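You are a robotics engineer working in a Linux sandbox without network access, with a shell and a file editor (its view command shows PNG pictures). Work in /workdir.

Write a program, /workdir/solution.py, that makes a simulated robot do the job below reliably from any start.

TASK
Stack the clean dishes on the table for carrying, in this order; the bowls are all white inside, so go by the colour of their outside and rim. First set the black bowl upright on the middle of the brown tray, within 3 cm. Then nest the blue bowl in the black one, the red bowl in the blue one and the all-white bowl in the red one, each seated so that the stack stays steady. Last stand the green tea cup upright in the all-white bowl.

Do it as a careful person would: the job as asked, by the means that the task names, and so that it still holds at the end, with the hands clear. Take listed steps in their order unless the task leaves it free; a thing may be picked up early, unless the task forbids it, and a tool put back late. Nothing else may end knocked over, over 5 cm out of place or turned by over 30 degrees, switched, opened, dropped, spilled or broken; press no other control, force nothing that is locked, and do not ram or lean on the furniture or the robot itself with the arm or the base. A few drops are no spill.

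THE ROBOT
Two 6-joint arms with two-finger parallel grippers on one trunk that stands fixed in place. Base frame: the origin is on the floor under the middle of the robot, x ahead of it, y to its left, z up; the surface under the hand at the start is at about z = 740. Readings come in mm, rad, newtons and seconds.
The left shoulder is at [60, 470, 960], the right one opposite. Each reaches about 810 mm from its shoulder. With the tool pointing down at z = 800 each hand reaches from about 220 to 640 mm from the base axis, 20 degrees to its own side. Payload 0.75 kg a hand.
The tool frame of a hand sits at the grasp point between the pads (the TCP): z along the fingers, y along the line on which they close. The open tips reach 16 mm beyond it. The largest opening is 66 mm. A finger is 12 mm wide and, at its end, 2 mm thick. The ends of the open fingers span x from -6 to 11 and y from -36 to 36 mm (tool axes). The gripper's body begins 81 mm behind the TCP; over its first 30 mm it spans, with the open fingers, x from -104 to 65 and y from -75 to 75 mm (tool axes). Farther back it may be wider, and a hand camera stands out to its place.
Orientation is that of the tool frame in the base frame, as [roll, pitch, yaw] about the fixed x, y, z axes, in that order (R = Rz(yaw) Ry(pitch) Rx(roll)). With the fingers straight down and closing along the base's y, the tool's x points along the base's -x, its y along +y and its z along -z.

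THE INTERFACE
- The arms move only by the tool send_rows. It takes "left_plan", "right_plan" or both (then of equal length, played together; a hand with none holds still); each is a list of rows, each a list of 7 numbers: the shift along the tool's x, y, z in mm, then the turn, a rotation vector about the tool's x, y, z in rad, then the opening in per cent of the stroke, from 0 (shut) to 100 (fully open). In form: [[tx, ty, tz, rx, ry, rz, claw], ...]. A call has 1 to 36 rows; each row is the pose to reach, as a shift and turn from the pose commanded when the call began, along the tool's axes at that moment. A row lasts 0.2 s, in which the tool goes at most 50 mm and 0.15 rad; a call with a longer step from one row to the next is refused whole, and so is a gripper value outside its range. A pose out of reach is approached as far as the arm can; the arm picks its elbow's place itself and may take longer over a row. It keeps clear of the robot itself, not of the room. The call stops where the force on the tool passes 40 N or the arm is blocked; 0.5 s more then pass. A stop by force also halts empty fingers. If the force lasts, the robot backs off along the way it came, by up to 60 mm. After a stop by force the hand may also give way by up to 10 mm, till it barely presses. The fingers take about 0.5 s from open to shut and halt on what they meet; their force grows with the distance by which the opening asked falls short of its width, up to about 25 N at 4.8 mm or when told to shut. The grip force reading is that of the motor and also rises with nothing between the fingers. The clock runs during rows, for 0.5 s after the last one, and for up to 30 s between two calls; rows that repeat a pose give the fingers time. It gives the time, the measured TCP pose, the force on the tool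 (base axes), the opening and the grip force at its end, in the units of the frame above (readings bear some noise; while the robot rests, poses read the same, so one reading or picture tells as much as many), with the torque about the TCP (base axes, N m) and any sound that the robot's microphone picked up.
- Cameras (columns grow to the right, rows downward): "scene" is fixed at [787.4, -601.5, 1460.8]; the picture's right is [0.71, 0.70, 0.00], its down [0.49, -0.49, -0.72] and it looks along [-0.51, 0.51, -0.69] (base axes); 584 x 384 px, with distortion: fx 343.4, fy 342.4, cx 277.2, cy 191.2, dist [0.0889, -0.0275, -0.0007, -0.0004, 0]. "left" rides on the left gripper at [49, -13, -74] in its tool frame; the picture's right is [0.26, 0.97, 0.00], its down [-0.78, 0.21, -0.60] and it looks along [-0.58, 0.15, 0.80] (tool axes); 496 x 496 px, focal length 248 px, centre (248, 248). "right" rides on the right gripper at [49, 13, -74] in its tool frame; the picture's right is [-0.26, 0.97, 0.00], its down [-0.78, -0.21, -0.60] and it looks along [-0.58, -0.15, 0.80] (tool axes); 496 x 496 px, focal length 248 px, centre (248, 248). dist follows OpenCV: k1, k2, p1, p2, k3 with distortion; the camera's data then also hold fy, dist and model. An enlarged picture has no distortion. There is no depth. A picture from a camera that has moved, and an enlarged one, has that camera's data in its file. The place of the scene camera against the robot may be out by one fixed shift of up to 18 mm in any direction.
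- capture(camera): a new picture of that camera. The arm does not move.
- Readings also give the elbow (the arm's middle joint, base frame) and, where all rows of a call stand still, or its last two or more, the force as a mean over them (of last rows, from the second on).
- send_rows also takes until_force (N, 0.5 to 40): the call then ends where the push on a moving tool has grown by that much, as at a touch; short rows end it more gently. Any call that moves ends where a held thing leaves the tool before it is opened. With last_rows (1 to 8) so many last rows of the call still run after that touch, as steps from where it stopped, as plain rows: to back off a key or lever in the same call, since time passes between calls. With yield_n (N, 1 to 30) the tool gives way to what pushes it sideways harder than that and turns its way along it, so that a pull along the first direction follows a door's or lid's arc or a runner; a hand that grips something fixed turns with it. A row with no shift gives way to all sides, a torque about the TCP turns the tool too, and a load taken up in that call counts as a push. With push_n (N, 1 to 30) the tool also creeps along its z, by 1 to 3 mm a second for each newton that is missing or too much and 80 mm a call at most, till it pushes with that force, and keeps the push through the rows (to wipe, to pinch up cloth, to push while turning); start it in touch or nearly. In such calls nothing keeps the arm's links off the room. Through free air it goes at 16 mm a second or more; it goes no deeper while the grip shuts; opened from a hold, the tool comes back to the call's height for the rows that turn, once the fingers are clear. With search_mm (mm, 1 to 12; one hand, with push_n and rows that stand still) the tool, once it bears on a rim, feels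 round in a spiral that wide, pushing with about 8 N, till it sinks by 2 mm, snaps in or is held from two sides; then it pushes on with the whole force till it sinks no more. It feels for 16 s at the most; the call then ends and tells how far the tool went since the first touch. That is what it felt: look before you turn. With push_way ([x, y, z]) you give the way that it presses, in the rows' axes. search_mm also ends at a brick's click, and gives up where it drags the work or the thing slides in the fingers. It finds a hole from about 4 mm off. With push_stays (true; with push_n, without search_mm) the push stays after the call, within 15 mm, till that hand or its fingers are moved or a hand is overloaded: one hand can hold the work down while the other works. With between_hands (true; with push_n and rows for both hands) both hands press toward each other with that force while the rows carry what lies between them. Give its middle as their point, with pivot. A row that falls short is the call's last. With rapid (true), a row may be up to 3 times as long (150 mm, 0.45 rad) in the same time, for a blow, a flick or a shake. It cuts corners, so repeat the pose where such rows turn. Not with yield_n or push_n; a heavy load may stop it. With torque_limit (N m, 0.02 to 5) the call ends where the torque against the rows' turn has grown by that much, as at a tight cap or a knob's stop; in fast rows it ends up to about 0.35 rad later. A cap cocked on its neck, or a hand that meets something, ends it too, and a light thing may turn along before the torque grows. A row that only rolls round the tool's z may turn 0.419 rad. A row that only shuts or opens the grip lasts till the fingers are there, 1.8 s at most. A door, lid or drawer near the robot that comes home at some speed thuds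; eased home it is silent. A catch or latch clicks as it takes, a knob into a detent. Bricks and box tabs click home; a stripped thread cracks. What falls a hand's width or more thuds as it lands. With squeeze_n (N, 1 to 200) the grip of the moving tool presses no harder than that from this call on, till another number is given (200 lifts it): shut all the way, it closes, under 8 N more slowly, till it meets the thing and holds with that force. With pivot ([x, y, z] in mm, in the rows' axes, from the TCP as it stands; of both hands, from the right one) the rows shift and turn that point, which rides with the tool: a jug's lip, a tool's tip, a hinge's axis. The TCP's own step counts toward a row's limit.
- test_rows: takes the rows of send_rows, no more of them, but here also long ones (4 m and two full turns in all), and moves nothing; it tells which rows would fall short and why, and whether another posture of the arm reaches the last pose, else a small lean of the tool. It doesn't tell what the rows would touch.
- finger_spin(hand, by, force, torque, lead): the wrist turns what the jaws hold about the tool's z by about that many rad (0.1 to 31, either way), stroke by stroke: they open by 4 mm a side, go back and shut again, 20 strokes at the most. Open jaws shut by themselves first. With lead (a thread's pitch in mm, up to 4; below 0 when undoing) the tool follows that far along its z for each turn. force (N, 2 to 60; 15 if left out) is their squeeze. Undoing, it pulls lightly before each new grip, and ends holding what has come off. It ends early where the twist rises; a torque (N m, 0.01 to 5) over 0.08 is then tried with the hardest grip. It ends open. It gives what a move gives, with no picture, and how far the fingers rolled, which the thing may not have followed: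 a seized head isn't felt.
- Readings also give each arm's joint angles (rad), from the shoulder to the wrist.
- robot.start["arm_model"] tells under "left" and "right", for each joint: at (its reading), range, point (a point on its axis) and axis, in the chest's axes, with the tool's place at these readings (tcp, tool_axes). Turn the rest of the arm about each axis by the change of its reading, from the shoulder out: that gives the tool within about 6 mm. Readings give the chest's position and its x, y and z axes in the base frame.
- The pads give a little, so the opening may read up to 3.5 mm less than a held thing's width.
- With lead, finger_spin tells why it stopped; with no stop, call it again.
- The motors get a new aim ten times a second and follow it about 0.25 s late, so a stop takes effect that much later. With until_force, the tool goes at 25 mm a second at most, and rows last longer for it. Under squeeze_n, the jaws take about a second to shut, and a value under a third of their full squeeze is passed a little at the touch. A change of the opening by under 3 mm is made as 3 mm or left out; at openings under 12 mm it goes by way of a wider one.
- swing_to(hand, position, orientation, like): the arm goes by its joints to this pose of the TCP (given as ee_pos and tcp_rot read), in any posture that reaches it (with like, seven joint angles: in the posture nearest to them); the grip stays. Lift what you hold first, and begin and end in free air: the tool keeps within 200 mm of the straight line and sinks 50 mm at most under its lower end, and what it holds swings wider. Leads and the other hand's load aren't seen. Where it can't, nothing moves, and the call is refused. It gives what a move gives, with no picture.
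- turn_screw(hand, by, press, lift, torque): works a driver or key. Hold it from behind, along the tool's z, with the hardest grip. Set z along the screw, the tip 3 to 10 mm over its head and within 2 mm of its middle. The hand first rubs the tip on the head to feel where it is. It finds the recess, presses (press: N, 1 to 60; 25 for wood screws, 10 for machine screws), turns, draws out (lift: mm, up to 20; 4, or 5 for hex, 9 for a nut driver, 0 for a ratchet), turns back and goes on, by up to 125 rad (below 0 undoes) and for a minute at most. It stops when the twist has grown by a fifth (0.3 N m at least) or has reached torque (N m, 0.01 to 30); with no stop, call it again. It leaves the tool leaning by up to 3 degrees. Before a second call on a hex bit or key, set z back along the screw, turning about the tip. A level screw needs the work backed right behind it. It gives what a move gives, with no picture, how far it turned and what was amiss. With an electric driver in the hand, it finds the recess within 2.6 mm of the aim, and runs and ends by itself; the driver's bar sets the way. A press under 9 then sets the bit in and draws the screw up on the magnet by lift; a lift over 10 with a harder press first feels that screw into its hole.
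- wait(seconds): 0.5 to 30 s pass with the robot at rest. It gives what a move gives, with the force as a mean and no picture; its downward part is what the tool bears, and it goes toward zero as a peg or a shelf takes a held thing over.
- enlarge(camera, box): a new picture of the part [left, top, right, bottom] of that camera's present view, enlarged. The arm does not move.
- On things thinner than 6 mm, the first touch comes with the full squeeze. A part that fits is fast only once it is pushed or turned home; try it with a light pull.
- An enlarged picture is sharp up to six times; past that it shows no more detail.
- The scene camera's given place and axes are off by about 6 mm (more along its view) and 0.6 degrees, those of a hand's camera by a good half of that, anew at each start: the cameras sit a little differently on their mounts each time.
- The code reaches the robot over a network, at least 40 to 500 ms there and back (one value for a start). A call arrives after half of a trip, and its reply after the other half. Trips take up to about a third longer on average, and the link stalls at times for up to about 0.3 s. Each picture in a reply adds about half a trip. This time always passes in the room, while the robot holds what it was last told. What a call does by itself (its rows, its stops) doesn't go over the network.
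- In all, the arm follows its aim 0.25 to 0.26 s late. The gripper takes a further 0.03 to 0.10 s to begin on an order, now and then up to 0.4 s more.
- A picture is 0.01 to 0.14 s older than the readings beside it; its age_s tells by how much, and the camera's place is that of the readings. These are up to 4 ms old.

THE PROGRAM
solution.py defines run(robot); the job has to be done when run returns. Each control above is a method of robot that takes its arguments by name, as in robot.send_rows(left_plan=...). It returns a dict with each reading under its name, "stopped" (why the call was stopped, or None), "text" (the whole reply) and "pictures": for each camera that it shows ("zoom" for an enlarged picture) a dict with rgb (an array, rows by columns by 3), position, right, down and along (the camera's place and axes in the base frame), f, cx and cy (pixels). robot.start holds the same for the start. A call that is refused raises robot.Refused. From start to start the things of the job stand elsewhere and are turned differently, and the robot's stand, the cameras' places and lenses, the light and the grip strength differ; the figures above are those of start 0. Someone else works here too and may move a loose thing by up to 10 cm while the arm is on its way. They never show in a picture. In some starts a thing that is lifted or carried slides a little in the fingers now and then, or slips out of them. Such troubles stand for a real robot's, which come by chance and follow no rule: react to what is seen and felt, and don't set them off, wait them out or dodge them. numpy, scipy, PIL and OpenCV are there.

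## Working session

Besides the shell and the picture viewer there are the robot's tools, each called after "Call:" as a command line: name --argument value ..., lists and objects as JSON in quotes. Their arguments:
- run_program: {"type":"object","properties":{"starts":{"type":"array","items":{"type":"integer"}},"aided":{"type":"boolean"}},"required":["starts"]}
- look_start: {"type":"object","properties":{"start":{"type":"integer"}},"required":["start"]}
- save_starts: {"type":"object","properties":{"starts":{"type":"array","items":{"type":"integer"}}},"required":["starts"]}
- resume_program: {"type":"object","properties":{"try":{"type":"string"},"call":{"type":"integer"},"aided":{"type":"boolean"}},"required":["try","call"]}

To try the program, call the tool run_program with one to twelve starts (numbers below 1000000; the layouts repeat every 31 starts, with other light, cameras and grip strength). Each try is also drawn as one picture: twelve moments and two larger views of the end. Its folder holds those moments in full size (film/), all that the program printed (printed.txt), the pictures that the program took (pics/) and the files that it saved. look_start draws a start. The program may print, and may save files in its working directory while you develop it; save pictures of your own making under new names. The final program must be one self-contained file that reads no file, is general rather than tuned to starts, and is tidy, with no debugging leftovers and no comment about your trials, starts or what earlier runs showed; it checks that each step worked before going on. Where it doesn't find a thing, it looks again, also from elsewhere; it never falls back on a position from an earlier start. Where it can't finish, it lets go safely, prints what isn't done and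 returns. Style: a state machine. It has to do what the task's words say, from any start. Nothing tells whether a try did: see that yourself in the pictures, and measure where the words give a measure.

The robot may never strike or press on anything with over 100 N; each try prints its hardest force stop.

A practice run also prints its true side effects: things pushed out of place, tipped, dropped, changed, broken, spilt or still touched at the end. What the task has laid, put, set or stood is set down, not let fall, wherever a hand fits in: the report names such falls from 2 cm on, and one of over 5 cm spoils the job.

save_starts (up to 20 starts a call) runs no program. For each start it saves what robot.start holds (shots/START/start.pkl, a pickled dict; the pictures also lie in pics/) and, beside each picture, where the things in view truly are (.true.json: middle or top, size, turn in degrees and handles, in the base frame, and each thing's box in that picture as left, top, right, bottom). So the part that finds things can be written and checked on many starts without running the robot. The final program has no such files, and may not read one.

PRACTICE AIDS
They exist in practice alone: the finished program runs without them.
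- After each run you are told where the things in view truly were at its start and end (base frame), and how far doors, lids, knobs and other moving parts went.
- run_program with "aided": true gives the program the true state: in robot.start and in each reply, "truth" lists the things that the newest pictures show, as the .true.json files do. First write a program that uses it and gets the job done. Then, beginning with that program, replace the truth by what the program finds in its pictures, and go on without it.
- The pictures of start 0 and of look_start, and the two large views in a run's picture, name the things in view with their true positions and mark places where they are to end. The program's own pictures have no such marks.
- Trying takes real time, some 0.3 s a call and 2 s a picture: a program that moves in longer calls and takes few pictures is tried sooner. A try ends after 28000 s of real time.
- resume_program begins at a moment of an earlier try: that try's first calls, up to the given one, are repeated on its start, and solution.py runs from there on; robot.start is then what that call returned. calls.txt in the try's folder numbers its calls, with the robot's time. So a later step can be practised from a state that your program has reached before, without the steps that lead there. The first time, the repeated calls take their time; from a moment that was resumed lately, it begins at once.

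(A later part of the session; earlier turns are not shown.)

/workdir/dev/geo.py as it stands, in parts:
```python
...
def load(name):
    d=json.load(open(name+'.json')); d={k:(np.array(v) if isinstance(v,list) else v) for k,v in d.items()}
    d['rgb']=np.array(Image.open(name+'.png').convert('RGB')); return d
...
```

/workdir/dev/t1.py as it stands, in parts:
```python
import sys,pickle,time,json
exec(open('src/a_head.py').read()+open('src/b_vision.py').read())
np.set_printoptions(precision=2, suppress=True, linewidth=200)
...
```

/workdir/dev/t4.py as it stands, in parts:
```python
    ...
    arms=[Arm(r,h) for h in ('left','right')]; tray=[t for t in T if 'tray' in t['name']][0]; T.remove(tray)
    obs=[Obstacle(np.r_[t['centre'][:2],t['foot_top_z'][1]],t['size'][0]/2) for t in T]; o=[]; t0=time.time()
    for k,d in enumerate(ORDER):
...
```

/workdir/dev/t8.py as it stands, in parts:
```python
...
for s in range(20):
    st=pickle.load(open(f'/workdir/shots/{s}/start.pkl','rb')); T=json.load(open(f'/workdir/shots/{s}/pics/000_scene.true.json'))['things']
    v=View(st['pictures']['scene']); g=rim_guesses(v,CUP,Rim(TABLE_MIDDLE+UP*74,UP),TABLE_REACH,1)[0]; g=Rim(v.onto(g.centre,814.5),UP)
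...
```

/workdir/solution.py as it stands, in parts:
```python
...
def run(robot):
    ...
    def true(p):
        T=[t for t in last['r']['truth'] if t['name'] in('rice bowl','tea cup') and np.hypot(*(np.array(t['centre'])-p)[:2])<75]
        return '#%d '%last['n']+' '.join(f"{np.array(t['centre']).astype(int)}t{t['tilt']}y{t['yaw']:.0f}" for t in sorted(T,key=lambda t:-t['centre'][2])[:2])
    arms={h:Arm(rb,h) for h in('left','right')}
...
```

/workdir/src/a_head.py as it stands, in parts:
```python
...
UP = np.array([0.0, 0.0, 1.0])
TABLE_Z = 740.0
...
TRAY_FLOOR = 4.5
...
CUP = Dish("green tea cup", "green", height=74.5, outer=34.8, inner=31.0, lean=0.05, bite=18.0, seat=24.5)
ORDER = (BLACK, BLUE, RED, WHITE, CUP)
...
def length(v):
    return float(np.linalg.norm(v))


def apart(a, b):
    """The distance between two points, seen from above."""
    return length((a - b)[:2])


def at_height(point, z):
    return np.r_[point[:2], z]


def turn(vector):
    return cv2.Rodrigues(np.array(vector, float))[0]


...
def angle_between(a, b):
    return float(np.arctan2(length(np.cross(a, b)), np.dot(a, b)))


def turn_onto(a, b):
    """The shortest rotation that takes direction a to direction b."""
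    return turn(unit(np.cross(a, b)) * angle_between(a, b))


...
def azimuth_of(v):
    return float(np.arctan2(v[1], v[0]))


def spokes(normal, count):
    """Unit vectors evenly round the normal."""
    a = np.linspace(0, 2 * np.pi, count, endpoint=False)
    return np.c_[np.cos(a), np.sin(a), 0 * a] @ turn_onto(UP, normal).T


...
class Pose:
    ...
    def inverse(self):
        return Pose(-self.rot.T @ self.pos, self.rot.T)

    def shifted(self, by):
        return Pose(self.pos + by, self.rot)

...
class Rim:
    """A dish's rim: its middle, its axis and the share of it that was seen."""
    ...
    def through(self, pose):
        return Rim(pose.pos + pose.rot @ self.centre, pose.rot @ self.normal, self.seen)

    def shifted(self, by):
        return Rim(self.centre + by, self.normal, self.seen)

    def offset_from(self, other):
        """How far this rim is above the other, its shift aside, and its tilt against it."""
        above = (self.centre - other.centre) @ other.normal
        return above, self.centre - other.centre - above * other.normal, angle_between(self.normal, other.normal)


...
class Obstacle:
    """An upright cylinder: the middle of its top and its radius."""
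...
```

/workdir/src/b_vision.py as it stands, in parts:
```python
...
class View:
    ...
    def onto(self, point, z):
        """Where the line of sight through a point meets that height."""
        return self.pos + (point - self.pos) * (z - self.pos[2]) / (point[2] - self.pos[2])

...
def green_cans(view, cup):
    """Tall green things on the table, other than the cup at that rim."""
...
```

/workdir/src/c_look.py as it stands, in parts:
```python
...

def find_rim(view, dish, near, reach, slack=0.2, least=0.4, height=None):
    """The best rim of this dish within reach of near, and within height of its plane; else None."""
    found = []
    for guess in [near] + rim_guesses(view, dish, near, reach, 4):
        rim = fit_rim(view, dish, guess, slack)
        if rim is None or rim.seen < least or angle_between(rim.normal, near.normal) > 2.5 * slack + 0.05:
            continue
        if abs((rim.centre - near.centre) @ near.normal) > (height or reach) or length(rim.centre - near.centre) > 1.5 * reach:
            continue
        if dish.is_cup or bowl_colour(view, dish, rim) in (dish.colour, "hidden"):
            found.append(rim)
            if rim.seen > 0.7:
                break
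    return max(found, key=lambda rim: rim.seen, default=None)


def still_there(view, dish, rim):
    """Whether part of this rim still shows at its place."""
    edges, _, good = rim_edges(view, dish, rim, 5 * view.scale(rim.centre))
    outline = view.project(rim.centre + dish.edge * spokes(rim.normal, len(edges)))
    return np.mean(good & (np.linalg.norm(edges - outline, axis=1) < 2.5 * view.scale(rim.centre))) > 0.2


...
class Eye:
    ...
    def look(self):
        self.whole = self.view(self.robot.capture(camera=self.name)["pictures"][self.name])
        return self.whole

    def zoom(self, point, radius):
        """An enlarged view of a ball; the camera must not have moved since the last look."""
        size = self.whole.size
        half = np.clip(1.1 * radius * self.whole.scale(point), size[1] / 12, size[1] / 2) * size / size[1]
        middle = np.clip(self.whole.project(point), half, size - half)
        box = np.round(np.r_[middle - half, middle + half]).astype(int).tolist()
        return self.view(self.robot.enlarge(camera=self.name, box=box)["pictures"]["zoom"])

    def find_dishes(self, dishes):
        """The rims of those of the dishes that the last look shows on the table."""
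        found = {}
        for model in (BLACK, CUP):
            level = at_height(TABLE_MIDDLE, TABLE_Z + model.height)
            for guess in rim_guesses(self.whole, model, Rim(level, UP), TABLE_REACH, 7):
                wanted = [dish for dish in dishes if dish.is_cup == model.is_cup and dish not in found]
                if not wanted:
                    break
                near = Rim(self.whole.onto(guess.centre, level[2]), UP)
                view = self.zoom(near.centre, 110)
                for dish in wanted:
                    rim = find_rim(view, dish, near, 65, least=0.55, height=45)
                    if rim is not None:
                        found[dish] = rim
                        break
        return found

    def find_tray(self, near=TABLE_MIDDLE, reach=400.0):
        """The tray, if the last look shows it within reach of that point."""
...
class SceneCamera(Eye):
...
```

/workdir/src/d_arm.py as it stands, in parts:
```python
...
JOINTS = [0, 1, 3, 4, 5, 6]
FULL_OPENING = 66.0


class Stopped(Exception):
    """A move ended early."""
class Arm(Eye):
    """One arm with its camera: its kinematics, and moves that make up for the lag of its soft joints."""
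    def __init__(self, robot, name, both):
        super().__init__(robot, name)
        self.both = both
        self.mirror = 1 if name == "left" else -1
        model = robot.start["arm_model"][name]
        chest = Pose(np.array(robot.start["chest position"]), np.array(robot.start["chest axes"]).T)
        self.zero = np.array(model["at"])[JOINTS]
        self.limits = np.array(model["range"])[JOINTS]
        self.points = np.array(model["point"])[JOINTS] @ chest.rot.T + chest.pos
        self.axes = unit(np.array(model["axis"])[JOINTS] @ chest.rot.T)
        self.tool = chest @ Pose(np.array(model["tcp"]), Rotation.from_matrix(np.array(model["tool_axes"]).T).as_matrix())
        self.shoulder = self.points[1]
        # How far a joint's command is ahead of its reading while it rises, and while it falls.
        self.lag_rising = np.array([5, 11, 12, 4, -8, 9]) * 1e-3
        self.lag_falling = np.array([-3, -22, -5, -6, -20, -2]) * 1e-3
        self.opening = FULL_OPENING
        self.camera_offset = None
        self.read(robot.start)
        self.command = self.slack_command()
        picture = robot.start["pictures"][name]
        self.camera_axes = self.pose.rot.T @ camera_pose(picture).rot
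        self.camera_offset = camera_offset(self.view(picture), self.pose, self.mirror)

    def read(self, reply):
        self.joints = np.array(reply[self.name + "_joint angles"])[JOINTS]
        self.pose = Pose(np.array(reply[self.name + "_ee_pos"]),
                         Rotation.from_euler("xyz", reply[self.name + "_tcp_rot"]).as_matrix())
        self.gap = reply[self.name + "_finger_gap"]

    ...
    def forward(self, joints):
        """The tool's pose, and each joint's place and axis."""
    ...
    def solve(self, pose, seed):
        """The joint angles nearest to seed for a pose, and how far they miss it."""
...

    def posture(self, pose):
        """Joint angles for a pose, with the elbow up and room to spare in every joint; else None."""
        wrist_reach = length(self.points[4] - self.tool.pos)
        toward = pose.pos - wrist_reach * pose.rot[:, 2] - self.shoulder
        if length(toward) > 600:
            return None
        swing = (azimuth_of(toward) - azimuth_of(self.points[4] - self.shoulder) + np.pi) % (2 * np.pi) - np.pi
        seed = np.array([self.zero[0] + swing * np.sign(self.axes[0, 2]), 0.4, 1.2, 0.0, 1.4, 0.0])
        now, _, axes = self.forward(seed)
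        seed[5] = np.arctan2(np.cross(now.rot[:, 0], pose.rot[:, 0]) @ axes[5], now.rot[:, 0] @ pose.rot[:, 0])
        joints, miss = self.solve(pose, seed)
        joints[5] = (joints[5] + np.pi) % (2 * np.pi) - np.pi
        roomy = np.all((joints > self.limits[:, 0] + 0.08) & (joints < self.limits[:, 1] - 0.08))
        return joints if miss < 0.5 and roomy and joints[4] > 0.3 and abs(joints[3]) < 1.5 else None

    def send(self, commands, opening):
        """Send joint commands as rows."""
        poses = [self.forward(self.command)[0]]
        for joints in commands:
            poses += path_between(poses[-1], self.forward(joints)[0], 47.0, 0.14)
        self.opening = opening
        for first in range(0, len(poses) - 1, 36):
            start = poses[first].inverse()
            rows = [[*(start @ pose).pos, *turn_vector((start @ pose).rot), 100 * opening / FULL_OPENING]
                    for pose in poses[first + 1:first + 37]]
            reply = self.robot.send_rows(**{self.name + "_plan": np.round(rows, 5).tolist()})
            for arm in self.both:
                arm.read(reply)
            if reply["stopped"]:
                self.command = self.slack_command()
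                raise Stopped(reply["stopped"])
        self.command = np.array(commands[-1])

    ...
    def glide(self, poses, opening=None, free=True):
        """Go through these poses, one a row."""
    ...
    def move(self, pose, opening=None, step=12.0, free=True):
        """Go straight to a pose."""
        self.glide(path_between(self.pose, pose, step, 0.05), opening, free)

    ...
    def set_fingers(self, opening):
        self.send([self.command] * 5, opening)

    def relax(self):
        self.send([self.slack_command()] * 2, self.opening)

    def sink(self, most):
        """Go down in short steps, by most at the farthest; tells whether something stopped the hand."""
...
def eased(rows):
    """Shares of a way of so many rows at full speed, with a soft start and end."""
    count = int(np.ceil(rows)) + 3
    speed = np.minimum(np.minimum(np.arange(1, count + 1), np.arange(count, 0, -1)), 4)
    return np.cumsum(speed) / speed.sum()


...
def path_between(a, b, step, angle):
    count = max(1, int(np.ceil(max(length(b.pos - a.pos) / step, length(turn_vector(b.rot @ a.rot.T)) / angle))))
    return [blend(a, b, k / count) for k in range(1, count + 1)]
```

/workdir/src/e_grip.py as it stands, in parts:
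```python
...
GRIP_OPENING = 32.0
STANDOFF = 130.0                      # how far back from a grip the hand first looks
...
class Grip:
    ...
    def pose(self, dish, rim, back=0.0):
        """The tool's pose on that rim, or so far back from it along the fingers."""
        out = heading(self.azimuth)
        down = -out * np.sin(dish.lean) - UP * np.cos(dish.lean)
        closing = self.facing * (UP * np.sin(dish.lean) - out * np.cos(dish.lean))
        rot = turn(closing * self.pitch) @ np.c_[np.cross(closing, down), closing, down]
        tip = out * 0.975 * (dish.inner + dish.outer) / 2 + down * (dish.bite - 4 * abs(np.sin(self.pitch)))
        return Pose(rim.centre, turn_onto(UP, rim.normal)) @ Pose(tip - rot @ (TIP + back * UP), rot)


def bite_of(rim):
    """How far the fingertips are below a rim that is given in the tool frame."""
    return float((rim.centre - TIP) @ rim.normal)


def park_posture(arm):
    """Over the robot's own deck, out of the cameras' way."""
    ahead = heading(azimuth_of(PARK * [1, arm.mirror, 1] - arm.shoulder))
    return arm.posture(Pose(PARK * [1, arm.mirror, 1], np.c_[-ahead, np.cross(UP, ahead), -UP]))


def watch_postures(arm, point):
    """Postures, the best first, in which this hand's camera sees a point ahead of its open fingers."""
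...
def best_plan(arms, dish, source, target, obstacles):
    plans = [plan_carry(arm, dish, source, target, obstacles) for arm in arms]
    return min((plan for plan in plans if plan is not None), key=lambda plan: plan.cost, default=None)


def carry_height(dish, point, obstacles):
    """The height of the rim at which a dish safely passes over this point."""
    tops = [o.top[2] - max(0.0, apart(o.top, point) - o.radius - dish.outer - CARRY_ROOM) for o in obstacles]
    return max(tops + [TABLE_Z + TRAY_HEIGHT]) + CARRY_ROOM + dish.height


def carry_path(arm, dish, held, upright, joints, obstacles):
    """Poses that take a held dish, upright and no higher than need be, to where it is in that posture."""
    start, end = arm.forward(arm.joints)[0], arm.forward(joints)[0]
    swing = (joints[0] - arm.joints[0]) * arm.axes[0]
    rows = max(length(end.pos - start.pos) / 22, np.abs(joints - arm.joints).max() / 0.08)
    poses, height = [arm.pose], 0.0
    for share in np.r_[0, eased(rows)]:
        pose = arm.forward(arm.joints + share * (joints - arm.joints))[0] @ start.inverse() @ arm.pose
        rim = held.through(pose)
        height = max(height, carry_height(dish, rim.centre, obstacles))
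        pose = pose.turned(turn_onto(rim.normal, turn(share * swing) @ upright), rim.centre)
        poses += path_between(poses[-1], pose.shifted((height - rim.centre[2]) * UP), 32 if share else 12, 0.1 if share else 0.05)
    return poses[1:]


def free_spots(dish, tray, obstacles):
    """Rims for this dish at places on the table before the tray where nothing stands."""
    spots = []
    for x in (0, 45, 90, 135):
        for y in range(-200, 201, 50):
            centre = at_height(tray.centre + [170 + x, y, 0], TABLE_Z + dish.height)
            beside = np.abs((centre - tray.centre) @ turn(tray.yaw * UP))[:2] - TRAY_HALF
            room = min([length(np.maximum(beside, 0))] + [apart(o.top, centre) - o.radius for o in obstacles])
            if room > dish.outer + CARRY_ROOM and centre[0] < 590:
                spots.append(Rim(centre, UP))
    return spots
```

```bash
cd /workdir && python - <<'E'
s=open('src/e_grip.py').read()
s=s.replace('''        tip = out * 0.975 * (dish.inner + dish.outer) / 2 + down * (dish.bite - 4 * abs(np.sin(self.pitch)))
''','''        half = (dish.bite - 4 * abs(np.sin(self.pitch))) / 2
        tip = out * 0.975 * (dish.inner + dish.outer) / 2 + half * (down + rot[:, 2] / np.cos(self.pitch))
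''')
open('src/e_grip.py','w').write(s)
s=open('src/a_head.py').read()
s=s.replace('''    def offset_from(self, other):''','''    def onto(self, other):
        """The motion that lays this rim on the other."""
        rot = turn_onto(self.normal, other.normal)
        return Pose(other.centre - rot @ self.centre, rot)

    def offset_from(self, other):''')
open('src/a_head.py','w').write(s)
s=open('src/c_look.py').read()
s=s.replace('''                near = Rim(self.whole.onto(guess.centre, level[2]), UP)
                view = self.zoom(near.centre, 110)
                for dish in wanted:
                    rim = find_rim(view, dish, near, 65, least=0.55, height=45)''','''                near = Rim(self.whole.onto(guess.centre, level[2] + 15), UP)
                view = self.zoom(near.centre, 110)
                for dish in wanted:
                    rim = find_rim(view, dish, near, 70, least=0.55, height=60)''')
open('src/c_look.py','w').write(s)
E
cat > src/f_job.py <<'E'
# ---------------------------------------------------------------- the job

MOST_SETBACKS = 8      # with one dish
SEARCH_SPOTS = np.array([[330.0, 230.0, 800.0], [540.0, 260.0, 800.0], [540.0, 20.0, 800.0], [330.0, 0.0, 800.0]])


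class Job:
    """The state machine.  Each state is a method that gives the next state, or None at the end."""

    def __init__(self, robot):
        self.robot = robot
        self.scene = SceneCamera(robot)
        self.arms = []
        self.arms += [Arm(robot, name, self.arms) for name in ("left", "right")]
        self.tray = None
        self.cans = []
        self.loose = {}          # rims of the dishes that aren't stacked yet
        self.stack = []          # rims of the stacked dishes, from the bottom up
        self.setbacks = 0
        self.failure = None
        self.plan = None
        self.source = None       # the dish's rim as the working hand saw it before lifting it
        self.held = None         # that rim in the working hand's tool frame
        self.target = None       # where the working hand is to bring that rim
        self.watcher = None      # the camera that watches the setting down, if any
        self.goal = None         # the target as that camera sees it
        self.vantage = 0         # which of its postures a watching hand tries first

    def run(self):
        state = self.begin
        while state is not None:
            try:
                state = state()
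            except (Stopped, self.robot.Refused) as trouble:
                state = self.setback(f"a move was stopped ({trouble})", self.recover)

    # ------------------------------------------------------------ what the states share

    @property
    def dish(self):
        return ORDER[len(self.stack)]

    @property
    def arm(self):
        return self.plan.arm

    @property
    def other(self):
        return self.arms[1 - self.arms.index(self.arm)]

    @property
    def nesting(self):
        return self.watcher in self.arms

    def setback(self, reason, then):
        """The state to go on with after something went wrong."""
        self.setbacks += 1
        if self.setbacks <= MOST_SETBACKS:
            return then
        self.failure = self.failure or reason
        return (self.put_back, self.let_go, self.report)[min(self.setbacks - MOST_SETBACKS - 1, 2)]

    def obstacles(self):
        others = [(dish, rim) for dish, rim in self.loose.items() if dish != self.dish]
        return self.cans + [Obstacle(rim.centre, dish.outer) for dish, rim in others + list(zip(ORDER, self.stack))]

    def seat(self):
        """Where the present dish's rim belongs."""
        if self.stack:
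            return self.stack[-1].shifted(self.dish.seat * UP)
        return Rim(at_height(self.tray.centre, TABLE_Z + TRAY_FLOOR + self.dish.height), UP)

    def park(self, *arms):
        for arm in arms:
            joints = park_posture(arm)
            if np.abs(joints - arm.joints).max() > 0.1:
                arm.swing(joints, FULL_OPENING)

    def look_over(self, eye):
        """Look for the tray and the loose dishes; tells whether the tray and the present dish are known now."""
        eye.look()
        found = eye.find_dishes(ORDER[len(self.stack):])
        if eye is self.scene:
            found = eye.level(found)
            self.cans = green_cans(eye.whole, found.get(CUP, self.loose.get(CUP)))
        self.loose.update(found)
        self.tray = self.tray or eye.find_tray()
        return self.tray is not None and self.dish in self.loose

    def vantages(self):
        """Take the other hand through the postures from which it sees the stack, looking from each."""
        postures = watch_postures(self.other, self.stack[-1].centre + 15 * UP)
        for _ in postures:
            joints = postures[self.vantage % len(postures)]
            if np.abs(joints - self.other.joints).max() > 0.1:
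                self.other.swing(joints, FULL_OPENING)
            yield self.other.look()
            self.vantage += 1

    def feel_dish(self):
        """Renew the dish's place in the hand from the hand's own camera."""
        if not self.arm.holds:
            raise Stopped("the dish has left the fingers")
        rim = find_rim(self.arm.look(), self.dish, self.held.through(self.arm.pose), 20, least=0.22)
        if rim is not None:
            self.held = rim.through(self.arm.pose.inverse())

    def sight(self, reach):
        """Renew the target from how the watching camera sees the held dish; tells whether it does."""
        if self.watcher is None:
            return False
        own = self.held.through(self.arm.pose)
        expected = own.through(self.target.onto(self.goal))
        view = self.watcher.zoom(expected.centre, self.dish.outer + reach + 10)
        rim = find_rim(view, self.dish, expected, reach, least=0.4)
        if rim is not None:
            self.target = self.goal.through(rim.onto(own))
        return rim is not None

    def draw_back(self):
        """Take the empty hand back along its fingers."""
        self.arm.move(self.arm.pose @ Pose(-30 * UP, np.eye(3)), step=6)
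        self.arm.move(self.arm.pose.shifted(70 * UP), FULL_OPENING)

    def stacked(self, rim):
        self.loose.pop(self.dish, None)
        self.stack.append(rim)
        self.setbacks = self.vantage = 0
        return self.survey if len(self.stack) < len(ORDER) else self.finish

    # ------------------------------------------------------------ finding and choosing

    def begin(self):
        self.park(*self.arms)
        return self.survey

    def survey(self):
        """Find the dishes, and at first the tray, with the scene camera."""
        self.loose.pop(self.dish, None)
        if not self.stack:
            self.tray = None
        return self.choose if self.look_over(self.scene) else self.search

    def search(self):
        """Look again with the arms elsewhere, and with the hands' cameras."""
        self.park(*self.arms)
        if self.look_over(self.scene):
            return self.choose
        for arm in self.arms:
            for spot in SEARCH_SPOTS * [1, arm.mirror, 1]:
                for joints in watch_postures(arm, spot)[1:2]:
                    arm.swing(joints, FULL_OPENING)
                    if self.look_over(self.scene) or self.look_over(arm):
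                        self.park(arm)
                        return self.choose
            self.park(arm)
        self.setbacks += MOST_SETBACKS // 2
        return self.setback(f"the {self.dish.name if self.tray else 'tray'} isn't to be seen", self.survey)

    def choose(self):
        """Choose the hand and its grips; where no hand can go the whole way, one brings the dish nearer."""
        dish, source, seat, obstacles = self.dish, self.loose[self.dish], self.seat(), self.obstacles()
        if not self.stack:
            above, aside, tilt = source.offset_from(seat)
            if abs(above) < 15 and tilt < 0.1 and length(aside) < min(12 + 4 * self.setbacks, 24):
                return self.stacked(Rim(at_height(source.centre, seat.centre[2]), UP))
        plan = best_plan(self.arms, dish, source, seat, obstacles)
        if plan is not None:
            self.plan, self.target = plan, seat
            self.watcher = self.other if self.stack else self.scene
            return self.watch
        for spot in free_spots(dish, self.tray, obstacles):
            if best_plan(self.arms, dish, spot, seat, obstacles) is not None:
                plan = best_plan(self.arms, dish, source, spot, obstacles)
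                if plan is not None:
                    self.plan, self.target, self.watcher = plan, spot, None
                    return self.watch
        return self.setback(f"no hand can carry the {dish.name}", self.survey)

    def watch(self):
        """Let the other hand find the stack's top rim, or else park it."""
        if not self.nesting:
            self.park(self.other)
            self.goal = self.target
            return self.reach
        dish, known = ORDER[len(self.stack) - 1], self.stack[-1]
        for whole in self.vantages():
            rough = find_rim(whole, dish, known, 140, 0.1, height=45) or known
            rim = find_rim(self.other.zoom(rough.centre, 100), dish, rough, 40, 0.1, least=0.6)
            if rim is not None:
                self.goal = rim.shifted(self.dish.seat * rim.normal)
                if apart(rim.centre, known.centre) > 45:
                    self.stack = [Rim(at_height(rim.centre, lower.centre[2]), UP) for lower in self.stack]
                self.target = Rim(at_height(rim.centre, self.seat().centre[2]), UP)
                return self.carry if self.arm.holds else self.reach
        self.setbacks += MOST_SETBACKS // 2
        return self.setback("the stack isn't to be seen", self.watch)

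    # ------------------------------------------------------------ taking

    def reach(self):
        """Bring the hand over the dish and find the dish with the hand's camera."""
        expected = self.loose[self.dish]
        self.arm.swing(self.arm.posture(self.plan.take.pose(self.dish, expected, STANDOFF)), FULL_OPENING)
        self.source = find_rim(self.arm.look(), self.dish, expected, 55, 0.15, height=40)
        if self.source is None or apart(self.source.centre, expected.centre) > 55:
            self.park(self.arm)
            return self.setback(f"the {self.dish.name} isn't where it was seen", self.survey)
        return self.straddle

    def straddle(self):
        """Bring the fingers to both sides of the rim, looking again after each move."""
        arm, dish, grip = self.arm, self.dish, self.plan.take
        back = 30
        for attempt in range(7):
            arm.move(grip.pose(dish, self.source, back), GRIP_OPENING)
            rim = find_rim(arm.look(), dish, self.source, 15, 0.15, least=0.25)
            if rim is None:
                break
            self.source = rim
            along, across, deeper = (arm.pose.inverse() @ grip.pose(dish, rim)).pos
            leeway = 1 + attempt / 4
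            if back == 0 and abs(along) < 4 * leeway and abs(across) < 2 * leeway and abs(deeper + 0.3) < leeway:
                return self.pinch
            if back == 0 or abs(across) < 9:
                back = 0
        self.draw_back()
        self.park(arm)
        return self.setback(f"the fingers don't get round the {dish.name}'s rim", self.survey)

    def pinch(self):
        self.held = self.source.through(self.arm.pose.inverse())
        self.arm.set_fingers(0)
        if 2.5 < self.arm.gap < 9:
            return self.lift
        self.arm.set_fingers(GRIP_OPENING)
        self.draw_back()
        self.park(self.arm)
        return self.setback(f"the fingers missed the {self.dish.name}'s rim", self.survey)

    def lift(self):
        """Lift the dish a little, and see that it comes along."""
        self.arm.move(self.arm.pose.shifted(22 * UP), step=8)
        self.feel_dish()
        if not self.nesting and self.watcher is not None:
            self.target = self.goal.shifted((self.source.centre - self.loose[self.dish].centre) * [1, 1, 0])
        return self.carry

    # ------------------------------------------------------------ bringing

    def carry(self):
        """Carry the dish upright to above its target."""
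        arm, dish, obstacles = self.arm, self.dish, self.obstacles()
        over = Rim(at_height(self.target.centre, carry_height(dish, self.target.centre, obstacles)), UP)
        joints = arm.posture_near(self.plan.leave.pose(dish, over))
        swing = azimuth_of(over.centre - arm.shoulder) - azimuth_of(self.source.centre - arm.shoulder)
        upright = self.source.normal if angle_between(self.source.normal, UP) < 0.14 else UP
        self.target = Rim(self.target.centre, turn(swing * UP) @ upright)
        arm.glide(carry_path(arm, dish, self.held, self.target.normal, joints, obstacles))
        self.feel_dish()
        return self.aim

    def aim(self):
        """See that the tray or the stack still is where it was, and how the dish stands to it."""
        if self.watcher is self.scene:
            self.scene.look()
            tray = self.scene.find_tray(self.tray.centre, 120)
            if tray is not None and apart(tray.centre, self.tray.centre) > 15:
                change = tray.centre - self.tray.centre
                self.tray, self.goal, self.target = tray, self.goal.shifted(change), self.target.shifted(change)
            self.sight(70)
        elif self.nesting:
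            top = self.goal.shifted(-self.dish.seat * self.goal.normal)
            stays = still_there(self.watcher.zoom(top.centre, 100), ORDER[len(self.stack) - 1], top)
            if not stays or not self.sight(60):
                self.vantage += int(stays)
                self.arm.move(self.arm.pose.shifted([40, 130 * self.arm.mirror, 10]))
                return self.setback(f"the stack and the {self.dish.name} aren't seen together", self.watch)
        return self.lower

    def lower(self):
        """Lower the dish to just above its target, in line with it."""
        for attempt in range(7):
            own = self.held.through(self.arm.pose)
            above, aside, tilt = own.offset_from(self.target)
            leeway = 1 + max(attempt - 2, 0) / 3
            if above < 17 and length(aside) < 3.5 * leeway and tilt < 0.05 * leeway:
                return self.set_down
            height = above if length(aside) > 35 else 28 if length(aside) > 8 or above > 45 else 12
            self.arm.move(own.onto(self.target.shifted(height * self.target.normal)) @ self.arm.pose, step=8)
            if not self.arm.holds:
                raise Stopped("the dish has left the fingers")
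            self.sight(20)
        return self.setback(f"the {self.dish.name} doesn't come in line", self.recover)

    def set_down(self):
        """Let the dish sink till it rests, and take the pressure off."""
        above = self.held.through(self.arm.pose).offset_from(self.target)[0]
        beyond = 30 if not self.nesting else 6 if self.dish.is_cup else 0
        rests = self.arm.sink(max(above + beyond, 1))
        self.arm.relax()
        if self.nesting:
            self.sight(20)
            rests = self.held.through(self.arm.pose).offset_from(self.target)[0] < 10
        return self.release if rests else self.setback(f"the {self.dish.name} doesn't come to rest", self.recover)

    def release(self):
        self.arm.set_fingers(20)
        self.draw_back()
        self.park(self.arm)
        if self.failure:
            return self.finish
        return self.check if self.nesting else self.survey

    def check(self):
        """See that the dish sits level and deep in the bowl below it; else it is to be taken again."""
        dish, vantage = self.dish, self.vantage
        for _ in self.vantages():
            rim = find_rim(self.other.zoom(self.goal.centre, 115), dish, self.goal, 50, least=0.55)
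            if rim is not None or self.vantage > vantage:
                break
        if rim is not None:
            above, aside, tilt = rim.offset_from(self.goal)
            if -11 < above < (5 if dish.is_cup else 10) and length(aside) < 14 and tilt < 0.11:
                return self.stacked(self.seat().shifted(above * UP))
        return self.setback(f"the {dish.name} isn't seated", self.survey)

    # ------------------------------------------------------------ going wrong, and ending

    def recover(self):
        """Rise clear; then go on with the dish if it is still held, or else look for it anew."""
        if self.plan is None:
            return self.begin
        if self.arm.holds:
            self.arm.move(self.arm.pose.shifted(30 * UP), step=8)
            self.feel_dish()
            return self.carry
        dropped = self.arm.opening == 0
        if self.arm.pose.pos[2] < TABLE_Z + 200:
            self.draw_back()
        self.park(self.arm)
        return self.check if dropped and self.nesting else self.survey

    def put_back(self):
        """Giving up: carry a held dish back to where it stood, or to a free place, and set it down."""
        if self.plan is None or not self.arm.holds:
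            return self.let_go
        self.watcher = None
        self.target = self.goal = self.source
        self.plan = replace(self.plan, leave=self.plan.take)
        return self.carry

    def let_go(self):
        """Giving up: set down on the spot what is still held."""
        if self.plan is not None and self.arm.holds:
            self.arm.sink(150)
            self.arm.relax()
            self.arm.set_fingers(20)
            self.draw_back()
        return self.finish

    def finish(self):
        self.park(*self.arms)
        return self.report

    def report(self):
        missing = ORDER[len(self.stack):]
        if missing:
            print(f"Not done, as {self.failure}: " + ", ".join(dish.name for dish in missing) + " not stacked.")
        else:
            print("Done: the four bowls are nested on the tray and the cup stands in the top one.")
        return None


def run(robot):
    Job(robot).run()
E
python - <<'E'
s=open('/workdir/src/e_grip.py').read()
a=s.index('def carry_path'); b=s.index('def free_spots')
s=s[:a]+'''def carry_path(arm, dish, held, upright, joints, obstacles):
    """Poses that take a held dish, upright and no higher than need be, to where it is in that posture."""
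    start, end = arm.forward(arm.joints)[0], arm.forward(joints)[0]
    swing = (joints[0] - arm.joints[0]) * arm.axes[0]
    rows = max(length(end.pos - start.pos) / 22, np.abs(joints - arm.joints).max() / 0.08)
    poses, height = [arm.pose], 0.0
    for share in np.r_[0, eased(rows)]:
        pose = arm.forward(arm.joints + share * (joints - arm.joints))[0] @ start.inverse() @ arm.pose
        rim = held.through(pose)
        height = max(height, carry_height(dish, rim.centre, obstacles))
        level = Rim(at_height(rim.centre, height), turn((share - 1) * swing) @ upright)
        poses += path_between(poses[-1], rim.onto(level) @ pose, *((32, 0.1) if share else (12, 0.05)))
    return poses[1:]


'''+s[b:]
open('/workdir/src/e_grip.py','w').write(s)
s=open('/workdir/src/d_arm.py').read()
a=s.index('    def posture(self, pose):'); b=s.index('    def send(')
s=s[:a]+'''    def posture_near(self, pose):
        """Joint angles, with the elbow up, that come as near to a pose as can be."""
        toward = pose.pos - self.hand_length * pose.rot[:, 2] - self.shoulder
        swing = wrapped(azimuth_of(toward) - azimuth_of(self.points[4] - self.shoulder))
        seed = np.array([self.zero[0] + swing * np.sign(self.axes[0, 2]), 0.4, 1.2, 0.0, 1.4, 0.0])
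        now, _, axes = self.forward(seed)
        seed[5] = np.arctan2(np.cross(now.rot[:, 0], pose.rot[:, 0]) @ axes[5], now.rot[:, 0] @ pose.rot[:, 0])
        joints = self.solve(pose, seed)[0]
        joints[5] = wrapped(joints[5])
        return joints

    def posture(self, pose):
        """Joint angles for a pose, with room to spare in every joint; else None."""
        if length(pose.pos - self.hand_length * pose.rot[:, 2] - self.shoulder) > WRIST_REACH:
            return None
        joints = self.posture_near(pose)
        reached = length(self.forward(joints)[0].pos - pose.pos) < 0.5
        roomy = np.all((joints > self.limits[:, 0] + 0.08) & (joints < self.limits[:, 1] - 0.08))
        return joints if reached and roomy and joints[4] > 0.3 and abs(joints[3]) < 1.5 else None

'''+s[b:]
s=s.replace('''        self.shoulder = self.points[1]
''','''        self.shoulder = self.points[1]
        self.hand_length = length(self.points[4] - self.tool.pos)
''').replace('FULL_OPENING = 66.0\n','FULL_OPENING = 66.0\nWRIST_REACH = 600.0\n')
open('/workdir/src/d_arm.py','w').write(s)
s=open('/workdir/src/a_head.py').read()
s=s.replace('''def spokes(''','''def wrapped(angle):
    return (angle + np.pi) % (2 * np.pi) - np.pi


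def spokes(''')
open('/workdir/src/a_head.py','w').write(s)
E
cat > dev/build.sh <<'E'
cd /workdir; cat src/a_head.py src/b_vision.py src/c_look.py src/d_arm.py src/e_grip.py src/f_job.py "$@" > solution.py
E
cat > dev/trace.py <<'E'


np.set_printoptions(precision=1, suppress=True, linewidth=200)
def run(robot):
    import time, sys
    L=open('trace.txt','w'); last={'n':0,'t':0,'truth':None}
    def log(*a): print(*a,file=L,flush=True)
    def deg(a): return round(float(np.degrees(a)),1)
    def brief(t): return f"{np.array(t['centre']).astype(int)}t{t['tilt']}y{t['yaw']:.0f}"
    class Tap:
        start=robot.start; Refused=robot.Refused
        def __getattr__(s,n):
            def f(**k):
                last['n']+=1; r=getattr(robot,n)(**k); last['t']=r.get('t',last['t'])
                if r.get('truth'): last['truth']=r['truth']
                if r.get('stopped'): log('   !! stopped',last['n'],r['stopped'],'|',r['text'][:600].replace('\n',' / '))
                for key in r:
                    if 'sound' in key and r[key]: log('   !! sound',r[key])
                if n=='send_rows': last['F']={h:np.array(r[h+'_force']) for h in('left','right')}
                return r
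            return f
    def true(p):
        if not last['truth']: return ''
        T=[t for t in last['truth'] if t['name'] in('rice bowl','tea cup') and apart(np.array(t['centre']),p)<80]
        return 'TRUE '+' '.join(brief(t) for t in sorted(T,key=lambda t:-t['centre'][2])[:2])
    g=globals(); fr=g['find_rim']
    def traced(view,dish,near,reach,*a,**k):
        r=fr(view,dish,near,reach,*a,**k); who=sys._getframe(1).f_code.co_name
        if who=='find_dishes' and r is None: return r
        x=''
        if r is not None and who=='straddle': x='togo %s'%(job.arm.pose.inverse()@job.plan.take.pose(dish,r)).pos
        if r is not None and who=='feel_dish': h=r.through(job.arm.pose.inverse()); x='gap %.1f bite %.1f %s %s'%(job.arm.gap,bite_of(h),h.centre,h.normal*57.3)
        if r is not None and who in('sight','check'): a_,s_,t_=r.offset_from(job.goal); x='above %.1f aside %s tilt %.1f F %s'%(a_,s_[:2],deg(t_),last['F'][job.arm.name])
        log('   #%d %s %s'%(last['n'],who,dish.colour),'NONE' if r is None else '%s d%s n%.1f s%.2f'%(r.centre.round(),(r.centre-near.centre).round(),deg(angle_between(r.normal,UP)),r.seen),x,true((r or near).centre))
        return r
    g['find_rim']=traced
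    job=Job(Tap()); log('offsets',[a.camera_offset for a in job.arms])
    sb=job.setback
    def setback(reason,then): log('   SETBACK',reason); print('setback @%d %s: %s'%(last['n'],job.dish.colour if len(job.stack)<5 else '',reason[:150])); return sb(reason,then)
    job.setback=setback
    def wrap(name):
        f=getattr(job,name)
        def w():
            log('%s #%d t%.0f'%(name.upper(),last['n'],last['t'])); r=f()
            if name=='choose' and job.plan: p=job.plan; log('   ',job.dish.colour if len(job.stack)<5 else '',p.arm.name,'az %.0f/%.0f f%d p%.2f c%.1f'%(deg(p.take.azimuth),deg(p.leave.azimuth),p.take.facing,p.take.pitch,p.cost),'tray',job.tray.centre,'cans',[c.top for c in job.cans],'shift',job.scene.shift)
            if name in('set_down','pinch'): log('   F',last['F'][job.arm.name],'gap',job.arm.gap,'z',job.arm.pose.pos[2])
            return r
        setattr(job,name,w)
    for name in 'begin survey search choose watch reach straddle pinch lift carry aim lower set_down release check recover put_back let_go finish report'.split(): wrap(name)
    job.run()
    if last['truth']: log('END',[t['name'][-4:]+brief(t) for t in last['truth']])
E
sh dev/build.sh dev/trace.py; python -c "import ast;ast.parse(open('solution.py').read())"; python -m pyflakes solution.py 2>/dev/null | head
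cat > dev/t9.py <<'E'
from lib import *
import time
class R: pass
r=R(); r.start=pickle.load(open('/workdir/shots/0/start.pkl','rb')); arms=[]; arms+=[Arm(r,h,arms) for h in('left','right')]
def dip(a,j0,j1):
    P=[a.forward(j0+s*(j1-j0))[0] for s in np.linspace(0,1,21)]; z=[(p.pos+16*p.rot[:,2])[2] for p in P]
    return min(z)-min(z[0],z[-1]), min(z)
print([park_posture(a) for a in arms])
for s in range(20):
    T=json.load(open(f'/workdir/shots/{s}/pics/000_scene.true.json'))['things']; tray=[t for t in T if 'tray' in t['name']][0]; T.remove(tray)
    obs=[Obstacle(np.r_[t['centre'][:2],t['foot_top_z'][1]],t['size'][0]/2) for t in T]; o=[]; t0=time.time()
    top=np.r_[tray['centre'][:2],820]; W=[watch_postures(a,top) for a in arms]
    for k,d in enumerate(ORDER):
        src=Rim(obs[k].top,UP); tg=Rim(np.r_[tray['centre'][:2],744+17*k+d.height],UP); ob=obs[k+1:]+[Obstacle(tg.centre-UP*17,58)]*(k>0)
        p=best_plan(arms,d,src,tg,ob)
        if not p: o.append('NONE'); continue
        a=p.arm; pre=a.posture(p.take.pose(d,src,STANDOFF)); dd=min(dip(a,j,pre)[0] for j in [park_posture(a)]+W[arms.index(a)][:1])
        a.joints=a.posture(p.take.pose(d,src)); a.pose=a.forward(a.joints)[0]; held=src.through(a.pose.inverse())
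        over=Rim(at_height(tg.centre,carry_height(d,tg.centre,ob)),UP)
        P=carry_path(a,d,held,UP,a.posture_near(p.leave.pose(d,over)),ob); j=a.joints; miss=0
        for q in P: j,m=a.solve(q,j); miss=max(miss,m)
        o.append('%s%+d p%.2f c%.1f d%.0f n%d m%.0f'%(a.name[0],p.take.facing,p.take.pitch,p.cost,dd,len(P),miss))
    print(s,[len(w) for w in W],' | '.join(o),'%.1fs'%(time.time()-t0))
E
python dev/t9.py
```

```text
[array([ 1.38, -0.29,  2.05, -0.  ,  1.39, -0.  ]), array([ 1.38, -0.29,  2.05,  0.  ,  1.39, -0.  ])]
0 [5, 5] l-1 p0.00 c0.2 d0 n34 m0 | r-1 p0.00 c0.8 d0 n35 m0 | l+1 p0.00 c0.2 d0 n26 m0 | r-1 p0.00 c0.4 d0 n26 m0 | r-1 p0.25 c1.1 d0 n22 m0 2.8s
1 [4, 5] l-1 p0.00 c0.3 d0 n32 m0 | r-1 p0.00 c0.9 d0 n20 m0 | r-1 p0.00 c0.6 d0 n20 m0 | r-1 p0.00 c0.5 d0 n27 m0 | r-1 p0.00 c0.2 d0 n21 m0 1.8s
2 [5, 5] l-1 p0.00 c0.2 d0 n34 m0 | r-1 p0.00 c0.6 d0 n36 m0 | l+1 p0.00 c0.2 d0 n26 m0 | r-1 p0.00 c0.2 d0 n26 m0 | r+1 p0.50 c2.2 d0 n22 m0 3.3s
3 [5, 5] l+1 p0.00 c0.2 d0 n28 m0 | r-1 p0.00 c0.7 d0 n34 m0 | l+1 p0.00 c0.0 d0 n29 m0 | r-1 p0.00 c0.2 d0 n21 m0 | r+1 p0.50 c2.2 d0 n23 m0 3.3s
4 [5, 5] l+1 p0.00 c0.8 d0 n35 m0 | r-1 p0.00 c0.2 d0 n35 m0 | l+1 p0.00 c0.3 d0 n24 m0 | r-1 p0.00 c0.2 d0 n26 m0 | l+1 p0.25 c1.3 d0 n21 m0 3.2s
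5 [5, 5] l-1 p0.00 c0.2 d0 n36 m0 | r-1 p0.00 c0.9 d0 n36 m0 | l+1 p0.00 c0.2 d0 n26 m0 | r-1 p0.00 c0.5 d0 n27 m0 | r-1 p0.25 c1.3 d0 n23 m0 2.8s
6 [5, 5] l-1 p0.00 c1.0 d0 n23 m0 | r+1 p0.00 c0.2 d0 n29 m0 | l+1 p0.00 c0.6 d0 n26 m0 | r-1 p0.00 c0.0 d0 n18 m0 | l+1 p0.25 c1.1 d0 n22 m0 2.5s
7 [5, 5] l-1 p0.00 c0.4 d0 n35 m0 | r-1 p0.00 c0.7 d0 n32 m0 | l+1 p0.00 c0.2 d0 n29 m0 | r-1 p0.00 c0.3 d0 n26 m0 | r-1 p0.25 c1.1 d0 n21 m0 3.2s
8 [5, 4] l+1 p0.00 c1.1 d0 n64 m0 | l+1 p0.00 c0.7 d0 n24 m0 | l+1 p0.00 c0.8 d0 n33 m0 | r-1 p0.50 c2.9 d0 n25 m0 | l+1 p0.50 c2.3 d0 n28 m0 3.4s
9 [5, 5] l+1 p0.00 c0.2 d0 n27 m0 | r-1 p0.00 c0.8 d0 n35 m0 | l+1 p0.00 c0.0 d0 n31 m0 | r-1 p0.00 c0.3 d0 n25 m0 | r+1 p0.25 c1.7 d0 n23 m0 3.1s
10 [5, 5] l-1 p0.00 c0.2 d0 n34 m0 | r-1 p0.00 c0.6 d0 n29 m0 | l+1 p0.00 c0.1 d0 n23 m0 | r-1 p0.00 c0.1 d0 n22 m0 | r+1 p0.50 c2.7 d0 n22 m0 2.8s
11 [5, 5] l-1 p0.00 c0.2 d0 n28 m0 | r-1 p0.00 c0.9 d0 n39 m0 | l+1 p0.00 c0.0 d0 n20 m0 | r-1 p0.00 c0.5 d0 n27 m0 | r-1 p0.00 c0.0 d0 n21 m0 2.5s
12 [5, 5] l-1 p0.00 c0.4 d0 n34 m0 | r-1 p0.00 c0.6 d0 n35 m0 | l+1 p0.00 c0.0 d0 n24 m0 | r-1 p0.00 c0.2 d0 n26 m0 | r-1 p0.00 c1.0 d0 n22 m0 3.1s
13 [5, 5] l-1 p0.00 c0.3 d0 n29 m0 | r-1 p0.00 c0.7 d0 n35 m0 | l+1 p0.00 c0.1 d0 n24 m0 | r-1 p0.00 c0.3 d0 n26 m0 | l-1 p0.25 c1.7 d0 n22 m0 3.0s
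14 [5, 5] l-1 p0.00 c0.9 d0 n20 m0 | r+1 p0.00 c0.2 d0 n29 m0 | l+1 p0.00 c0.7 d0 n26 m0 | r-1 p0.00 c0.1 d0 n21 m0 | l-1 p0.50 c2.2 d0 n22 m0 3.0s
15 [5, 5] l-1 p0.00 c0.7 d0 n38 m0 | r+1 p0.00 c0.4 d0 n35 m0 | l+1 p0.00 c0.3 d0 n27 m0 | r-1 p0.00 c0.2 d0 n26 m0 | l+1 p0.25 c1.1 d0 n21 m0 3.2s
16 [5, 5] l-1 p0.00 c0.2 d0 n28 m0 | r-1 p0.00 c0.9 d0 n35 m0 | l+1 p0.00 c0.0 d0 n22 m0 | r-1 p0.00 c0.5 d0 n24 m0 | r-1 p0.25 c1.1 d0 n21 m0 2.7s
17 [5, 5] l+1 p0.00 c0.6 d0 n35 m0 | r-1 p0.00 c0.2 d0 n28 m0 | l+1 p0.00 c0.3 d0 n28 m0 | r-1 p0.00 c0.0 d0 n22 m0 | l+1 p0.50 c2.2 d0 n24 m0 3.2s
18 [5, 5] l+1 p0.00 c1.0 d0 n38 m0 | r+1 p0.00 c0.2 d0 n29 m0 | l+1 p0.00 c0.6 d0 n27 m0 | r-1 p0.00 c0.0 d0 n19 m0 | l-1 p0.50 c2.2 d0 n23 m0 2.7s
19 [5, 5] l+1 p0.00 c0.9 d0 n34 m0 | r+1 p0.00 c0.2 d0 n29 m0 | l+1 p0.00 c0.4 d0 n22 m0 | r-1 p0.00 c0.1 d0 n18 m0 | l-1 p0.50 c3.0 d0 n23 m0 2.7s
```

Call:
run_program --starts '[0,3,8,14]' --aided true

```text
start 0: the program ran to its end; ended at 473 s after 262 calls; force stops 0; side effects: none; picture: runs/011_start0/film.png
truly, at the start (base frame, mm): rice bowl middle [258.0, 183.0, 771.0], turned -6.0 degrees; guest room tray middle [336.0, -81.0, 750.0], turned -87.0 degrees; rice bowl middle [310.0, -345.0, 771.0], turned 21.0 degrees; rice bowl middle [443.0, 195.0, 771.0], turned 141.0 degrees; rice bowl middle [555.0, -348.0, 771.0], turned -180.0 degrees; tea cup middle [595.0, -159.0, 778.0], turned -111.0 degrees; drink can middle [670.0, 150.0, 801.0], turned -60.0 degrees
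truly, at the end (base frame, mm): rice bowl middle [342.0, -83.0, 775.0], turned 71.0 degrees; guest room tray middle [336.0, -81.0, 750.0], turned -87.0 degrees; rice bowl middle [342.0, -83.0, 788.0], turned 143.0 degrees; rice bowl middle [342.0, -83.0, 808.0], turned 62.0 degrees; rice bowl middle [555.0, -348.0, 771.0], turned -180.0 degrees; tea cup middle [595.0, -159.0, 778.0], turned -111.0 degrees
setback @135 white: the fingers don't get round the all-white bowl's rim
setback @151 white: the fingers don't get round the all-white bowl's rim
setback @167 white: the fingers don't get round the all-white bowl's rim
setback @183 white: the fingers don't get round the all-white bowl's rim
setback @199 white: the fingers don't get round the all-white bowl's rim
setback @215 white: the fingers don't get round the all-white bowl's rim
setback @231 white: the fingers don't get round the all-white bowl's rim
setback @245 white: the fingers don't get round the all-white bowl's rim
setback @261 white: the fingers don't get round the all-white bowl's rim
Not done, as the fingers don't get round the all-white bowl's rim: all-white bowl, green tea cup not stacked.

start 3: the program ran to its end; ended at 301 s after 221 calls; force stops 0; side effects: none; picture: runs/011_start3/film.png
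truly, at the start (base frame, mm): rice bowl middle [383.0, 276.0, 771.0], turned -100.0 degrees; guest room tray middle [334.0, -58.0, 750.0], turned 100.0 degrees; rice bowl middle [340.0, -295.0, 771.0], turned -90.0 degrees; rice bowl middle [599.0, 120.0, 771.0], turned -90.0 degrees; rice bowl middle [586.0, -216.0, 771.0], turned -4.0 degrees; tea cup middle [561.0, -24.0, 778.0], turned 70.0 degrees; drink can middle [720.0, 200.0, 801.0], turned -60.0 degrees
truly, at the end (base frame, mm): rice bowl middle [337.0, -61.0, 775.0], turned 171.0 degrees; guest room tray middle [334.0, -58.0, 750.0], turned 100.0 degrees; rice bowl middle [337.0, -61.0, 788.0], turned 27.0 degrees; rice bowl middle [337.0, -61.0, 801.0], turned -117.0 degrees; rice bowl middle [337.0, -61.0, 820.0], turned 34.0 degrees; tea cup middle [337.0, -59.0, 838.0], turned 136.0 degrees
setback @21 black: a move was stopped (stopped in row 5 (left hand): the held thing left the tool; the commanded pose is now the measured one)
Done: the four bowls are nested on the tray and the cup stands in the top one.

start 8: the program ran to its end; ended at 157 s after 134 calls; force stops 9, the hardest at 40 N; side effects: none; picture: runs/011_start8/film.png
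truly, at the start (base frame, mm): rice bowl middle [303.0, 398.0, 771.0], turned -83.0 degrees; guest room tray middle [359.0, 174.0, 750.0], turned 8.0 degrees; rice bowl middle [329.0, -124.0, 771.0], turned -2.0 degrees; rice bowl middle [533.0, 402.0, 771.0], turned -166.0 degrees; rice bowl middle [597.0, -151.0, 771.0], turned 80.0 degrees; tea cup middle [677.0, 191.0, 778.0], turned 126.0 degrees; drink can middle [670.0, 350.0, 801.0], turned -60.0 degrees
truly, at the end (base frame, mm): rice bowl middle [373.0, 177.0, 775.0], turned -151.0 degrees; guest room tray middle [360.0, 174.0, 750.0], turned 8.0 degrees; rice bowl middle [329.0, -124.0, 771.0], turned -2.0 degrees; rice bowl middle [533.0, 402.0, 771.0], turned -166.0 degrees; rice bowl middle [597.0, -151.0, 771.0], turned 80.0 degrees; tea cup middle [677.0, 191.0, 778.0], turned 126.0 degrees
setback @57 blue: a move was stopped (stopped in row 13 (left hand): the force on the tool passed its limit at 40 N (the readings are from after the stop) (hand on the 
setback @67 blue: a move was stopped (stopped in row 14 (left hand): the force on the tool passed its limit at 40 N (the readings are from after the stop) (hand on the 
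setback @77 blue: a move was stopped (stopped in row 15 (left hand): the force on the tool passed its limit at 40 N (the readings are from after the stop) (hand on the 
setback @88 blue: a move was stopped (stopped in row 16 (left hand): the force on the tool passed its limit at 40 N (the readings are from after the stop) (hand on the 
setback @99 blue: a move was stopped (stopped in row 14 (left hand): the force on the tool passed its limit at 40 N (the readings are from after the stop) (hand on the 
setback @109 blue: a move was stopped (stopped in row 15 (left hand): the force on the tool passed its limit at 40 N (the readings are from after the stop) (hand on the 
setback @120 blue: a move was stopped (stopped in row 16 (left hand): the force on the tool passed its limit at 40 N (the readings are from after the stop) (hand on the 
setback @131 blue: a move was stopped (stopped in row 16 (left hand): the force on the tool passed its limit at 40 N (the readings are from after the stop) (hand on the 
setback @132 blue: a move was stopped (stopped in row 4 (left hand): the force on the tool passed its limit at 40 N (the readings are from after the stop) (hand on the o
Not done, as a move was stopped (stopped in row 4 (left hand): the force on the tool passed its limit at 40 N (the readings are from after the stop) (hand on the other arm); the commanded pose is now the measured one): blue bowl, red bowl, all-white bowl, green tea cup not stacked.

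start 14: the program ran to its end; ended at 341 s after 214 calls; force stops 0; side effects: none; picture: runs/011_start14/film.png
truly, at the start (base frame, mm): rice bowl middle [373.0, 331.0, 771.0], turned 6.0 degrees; guest room tray middle [320.0, 100.0, 750.0], turned -90.0 degrees; rice bowl middle [299.0, -197.0, 771.0], turned 1.0 degrees; rice bowl middle [543.0, 323.0, 771.0], turned 29.0 degrees; rice bowl middle [496.0, -161.0, 771.0], turned -37.0 degrees; tea cup middle [563.0, 48.0, 778.0], turned -94.0 degrees; desk bell middle [720.0, -160.0, 771.0], turned -90.0 degrees
truly, at the end (base frame, mm): rice bowl middle [325.0, 99.0, 775.0], turned -57.0 degrees; guest room tray middle [320.0, 100.0, 750.0], turned -90.0 degrees; rice bowl middle [325.0, 99.0, 796.0], turned -37.0 degrees; rice bowl middle [325.0, 98.0, 814.0], turned -67.0 degrees; rice bowl middle [325.0, 98.0, 836.0], turned 19.0 degrees; tea cup middle [326.0, 98.0, 854.0], turned -167.0 degrees
setback @100 red: a move was stopped (stopped in row 5 (left hand): the held thing left the tool; the commanded pose is now the measured one)
setback @108 red: the red bowl isn't seated
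Done: the four bowls are nested on the tray and the cup stands in the top one.
```

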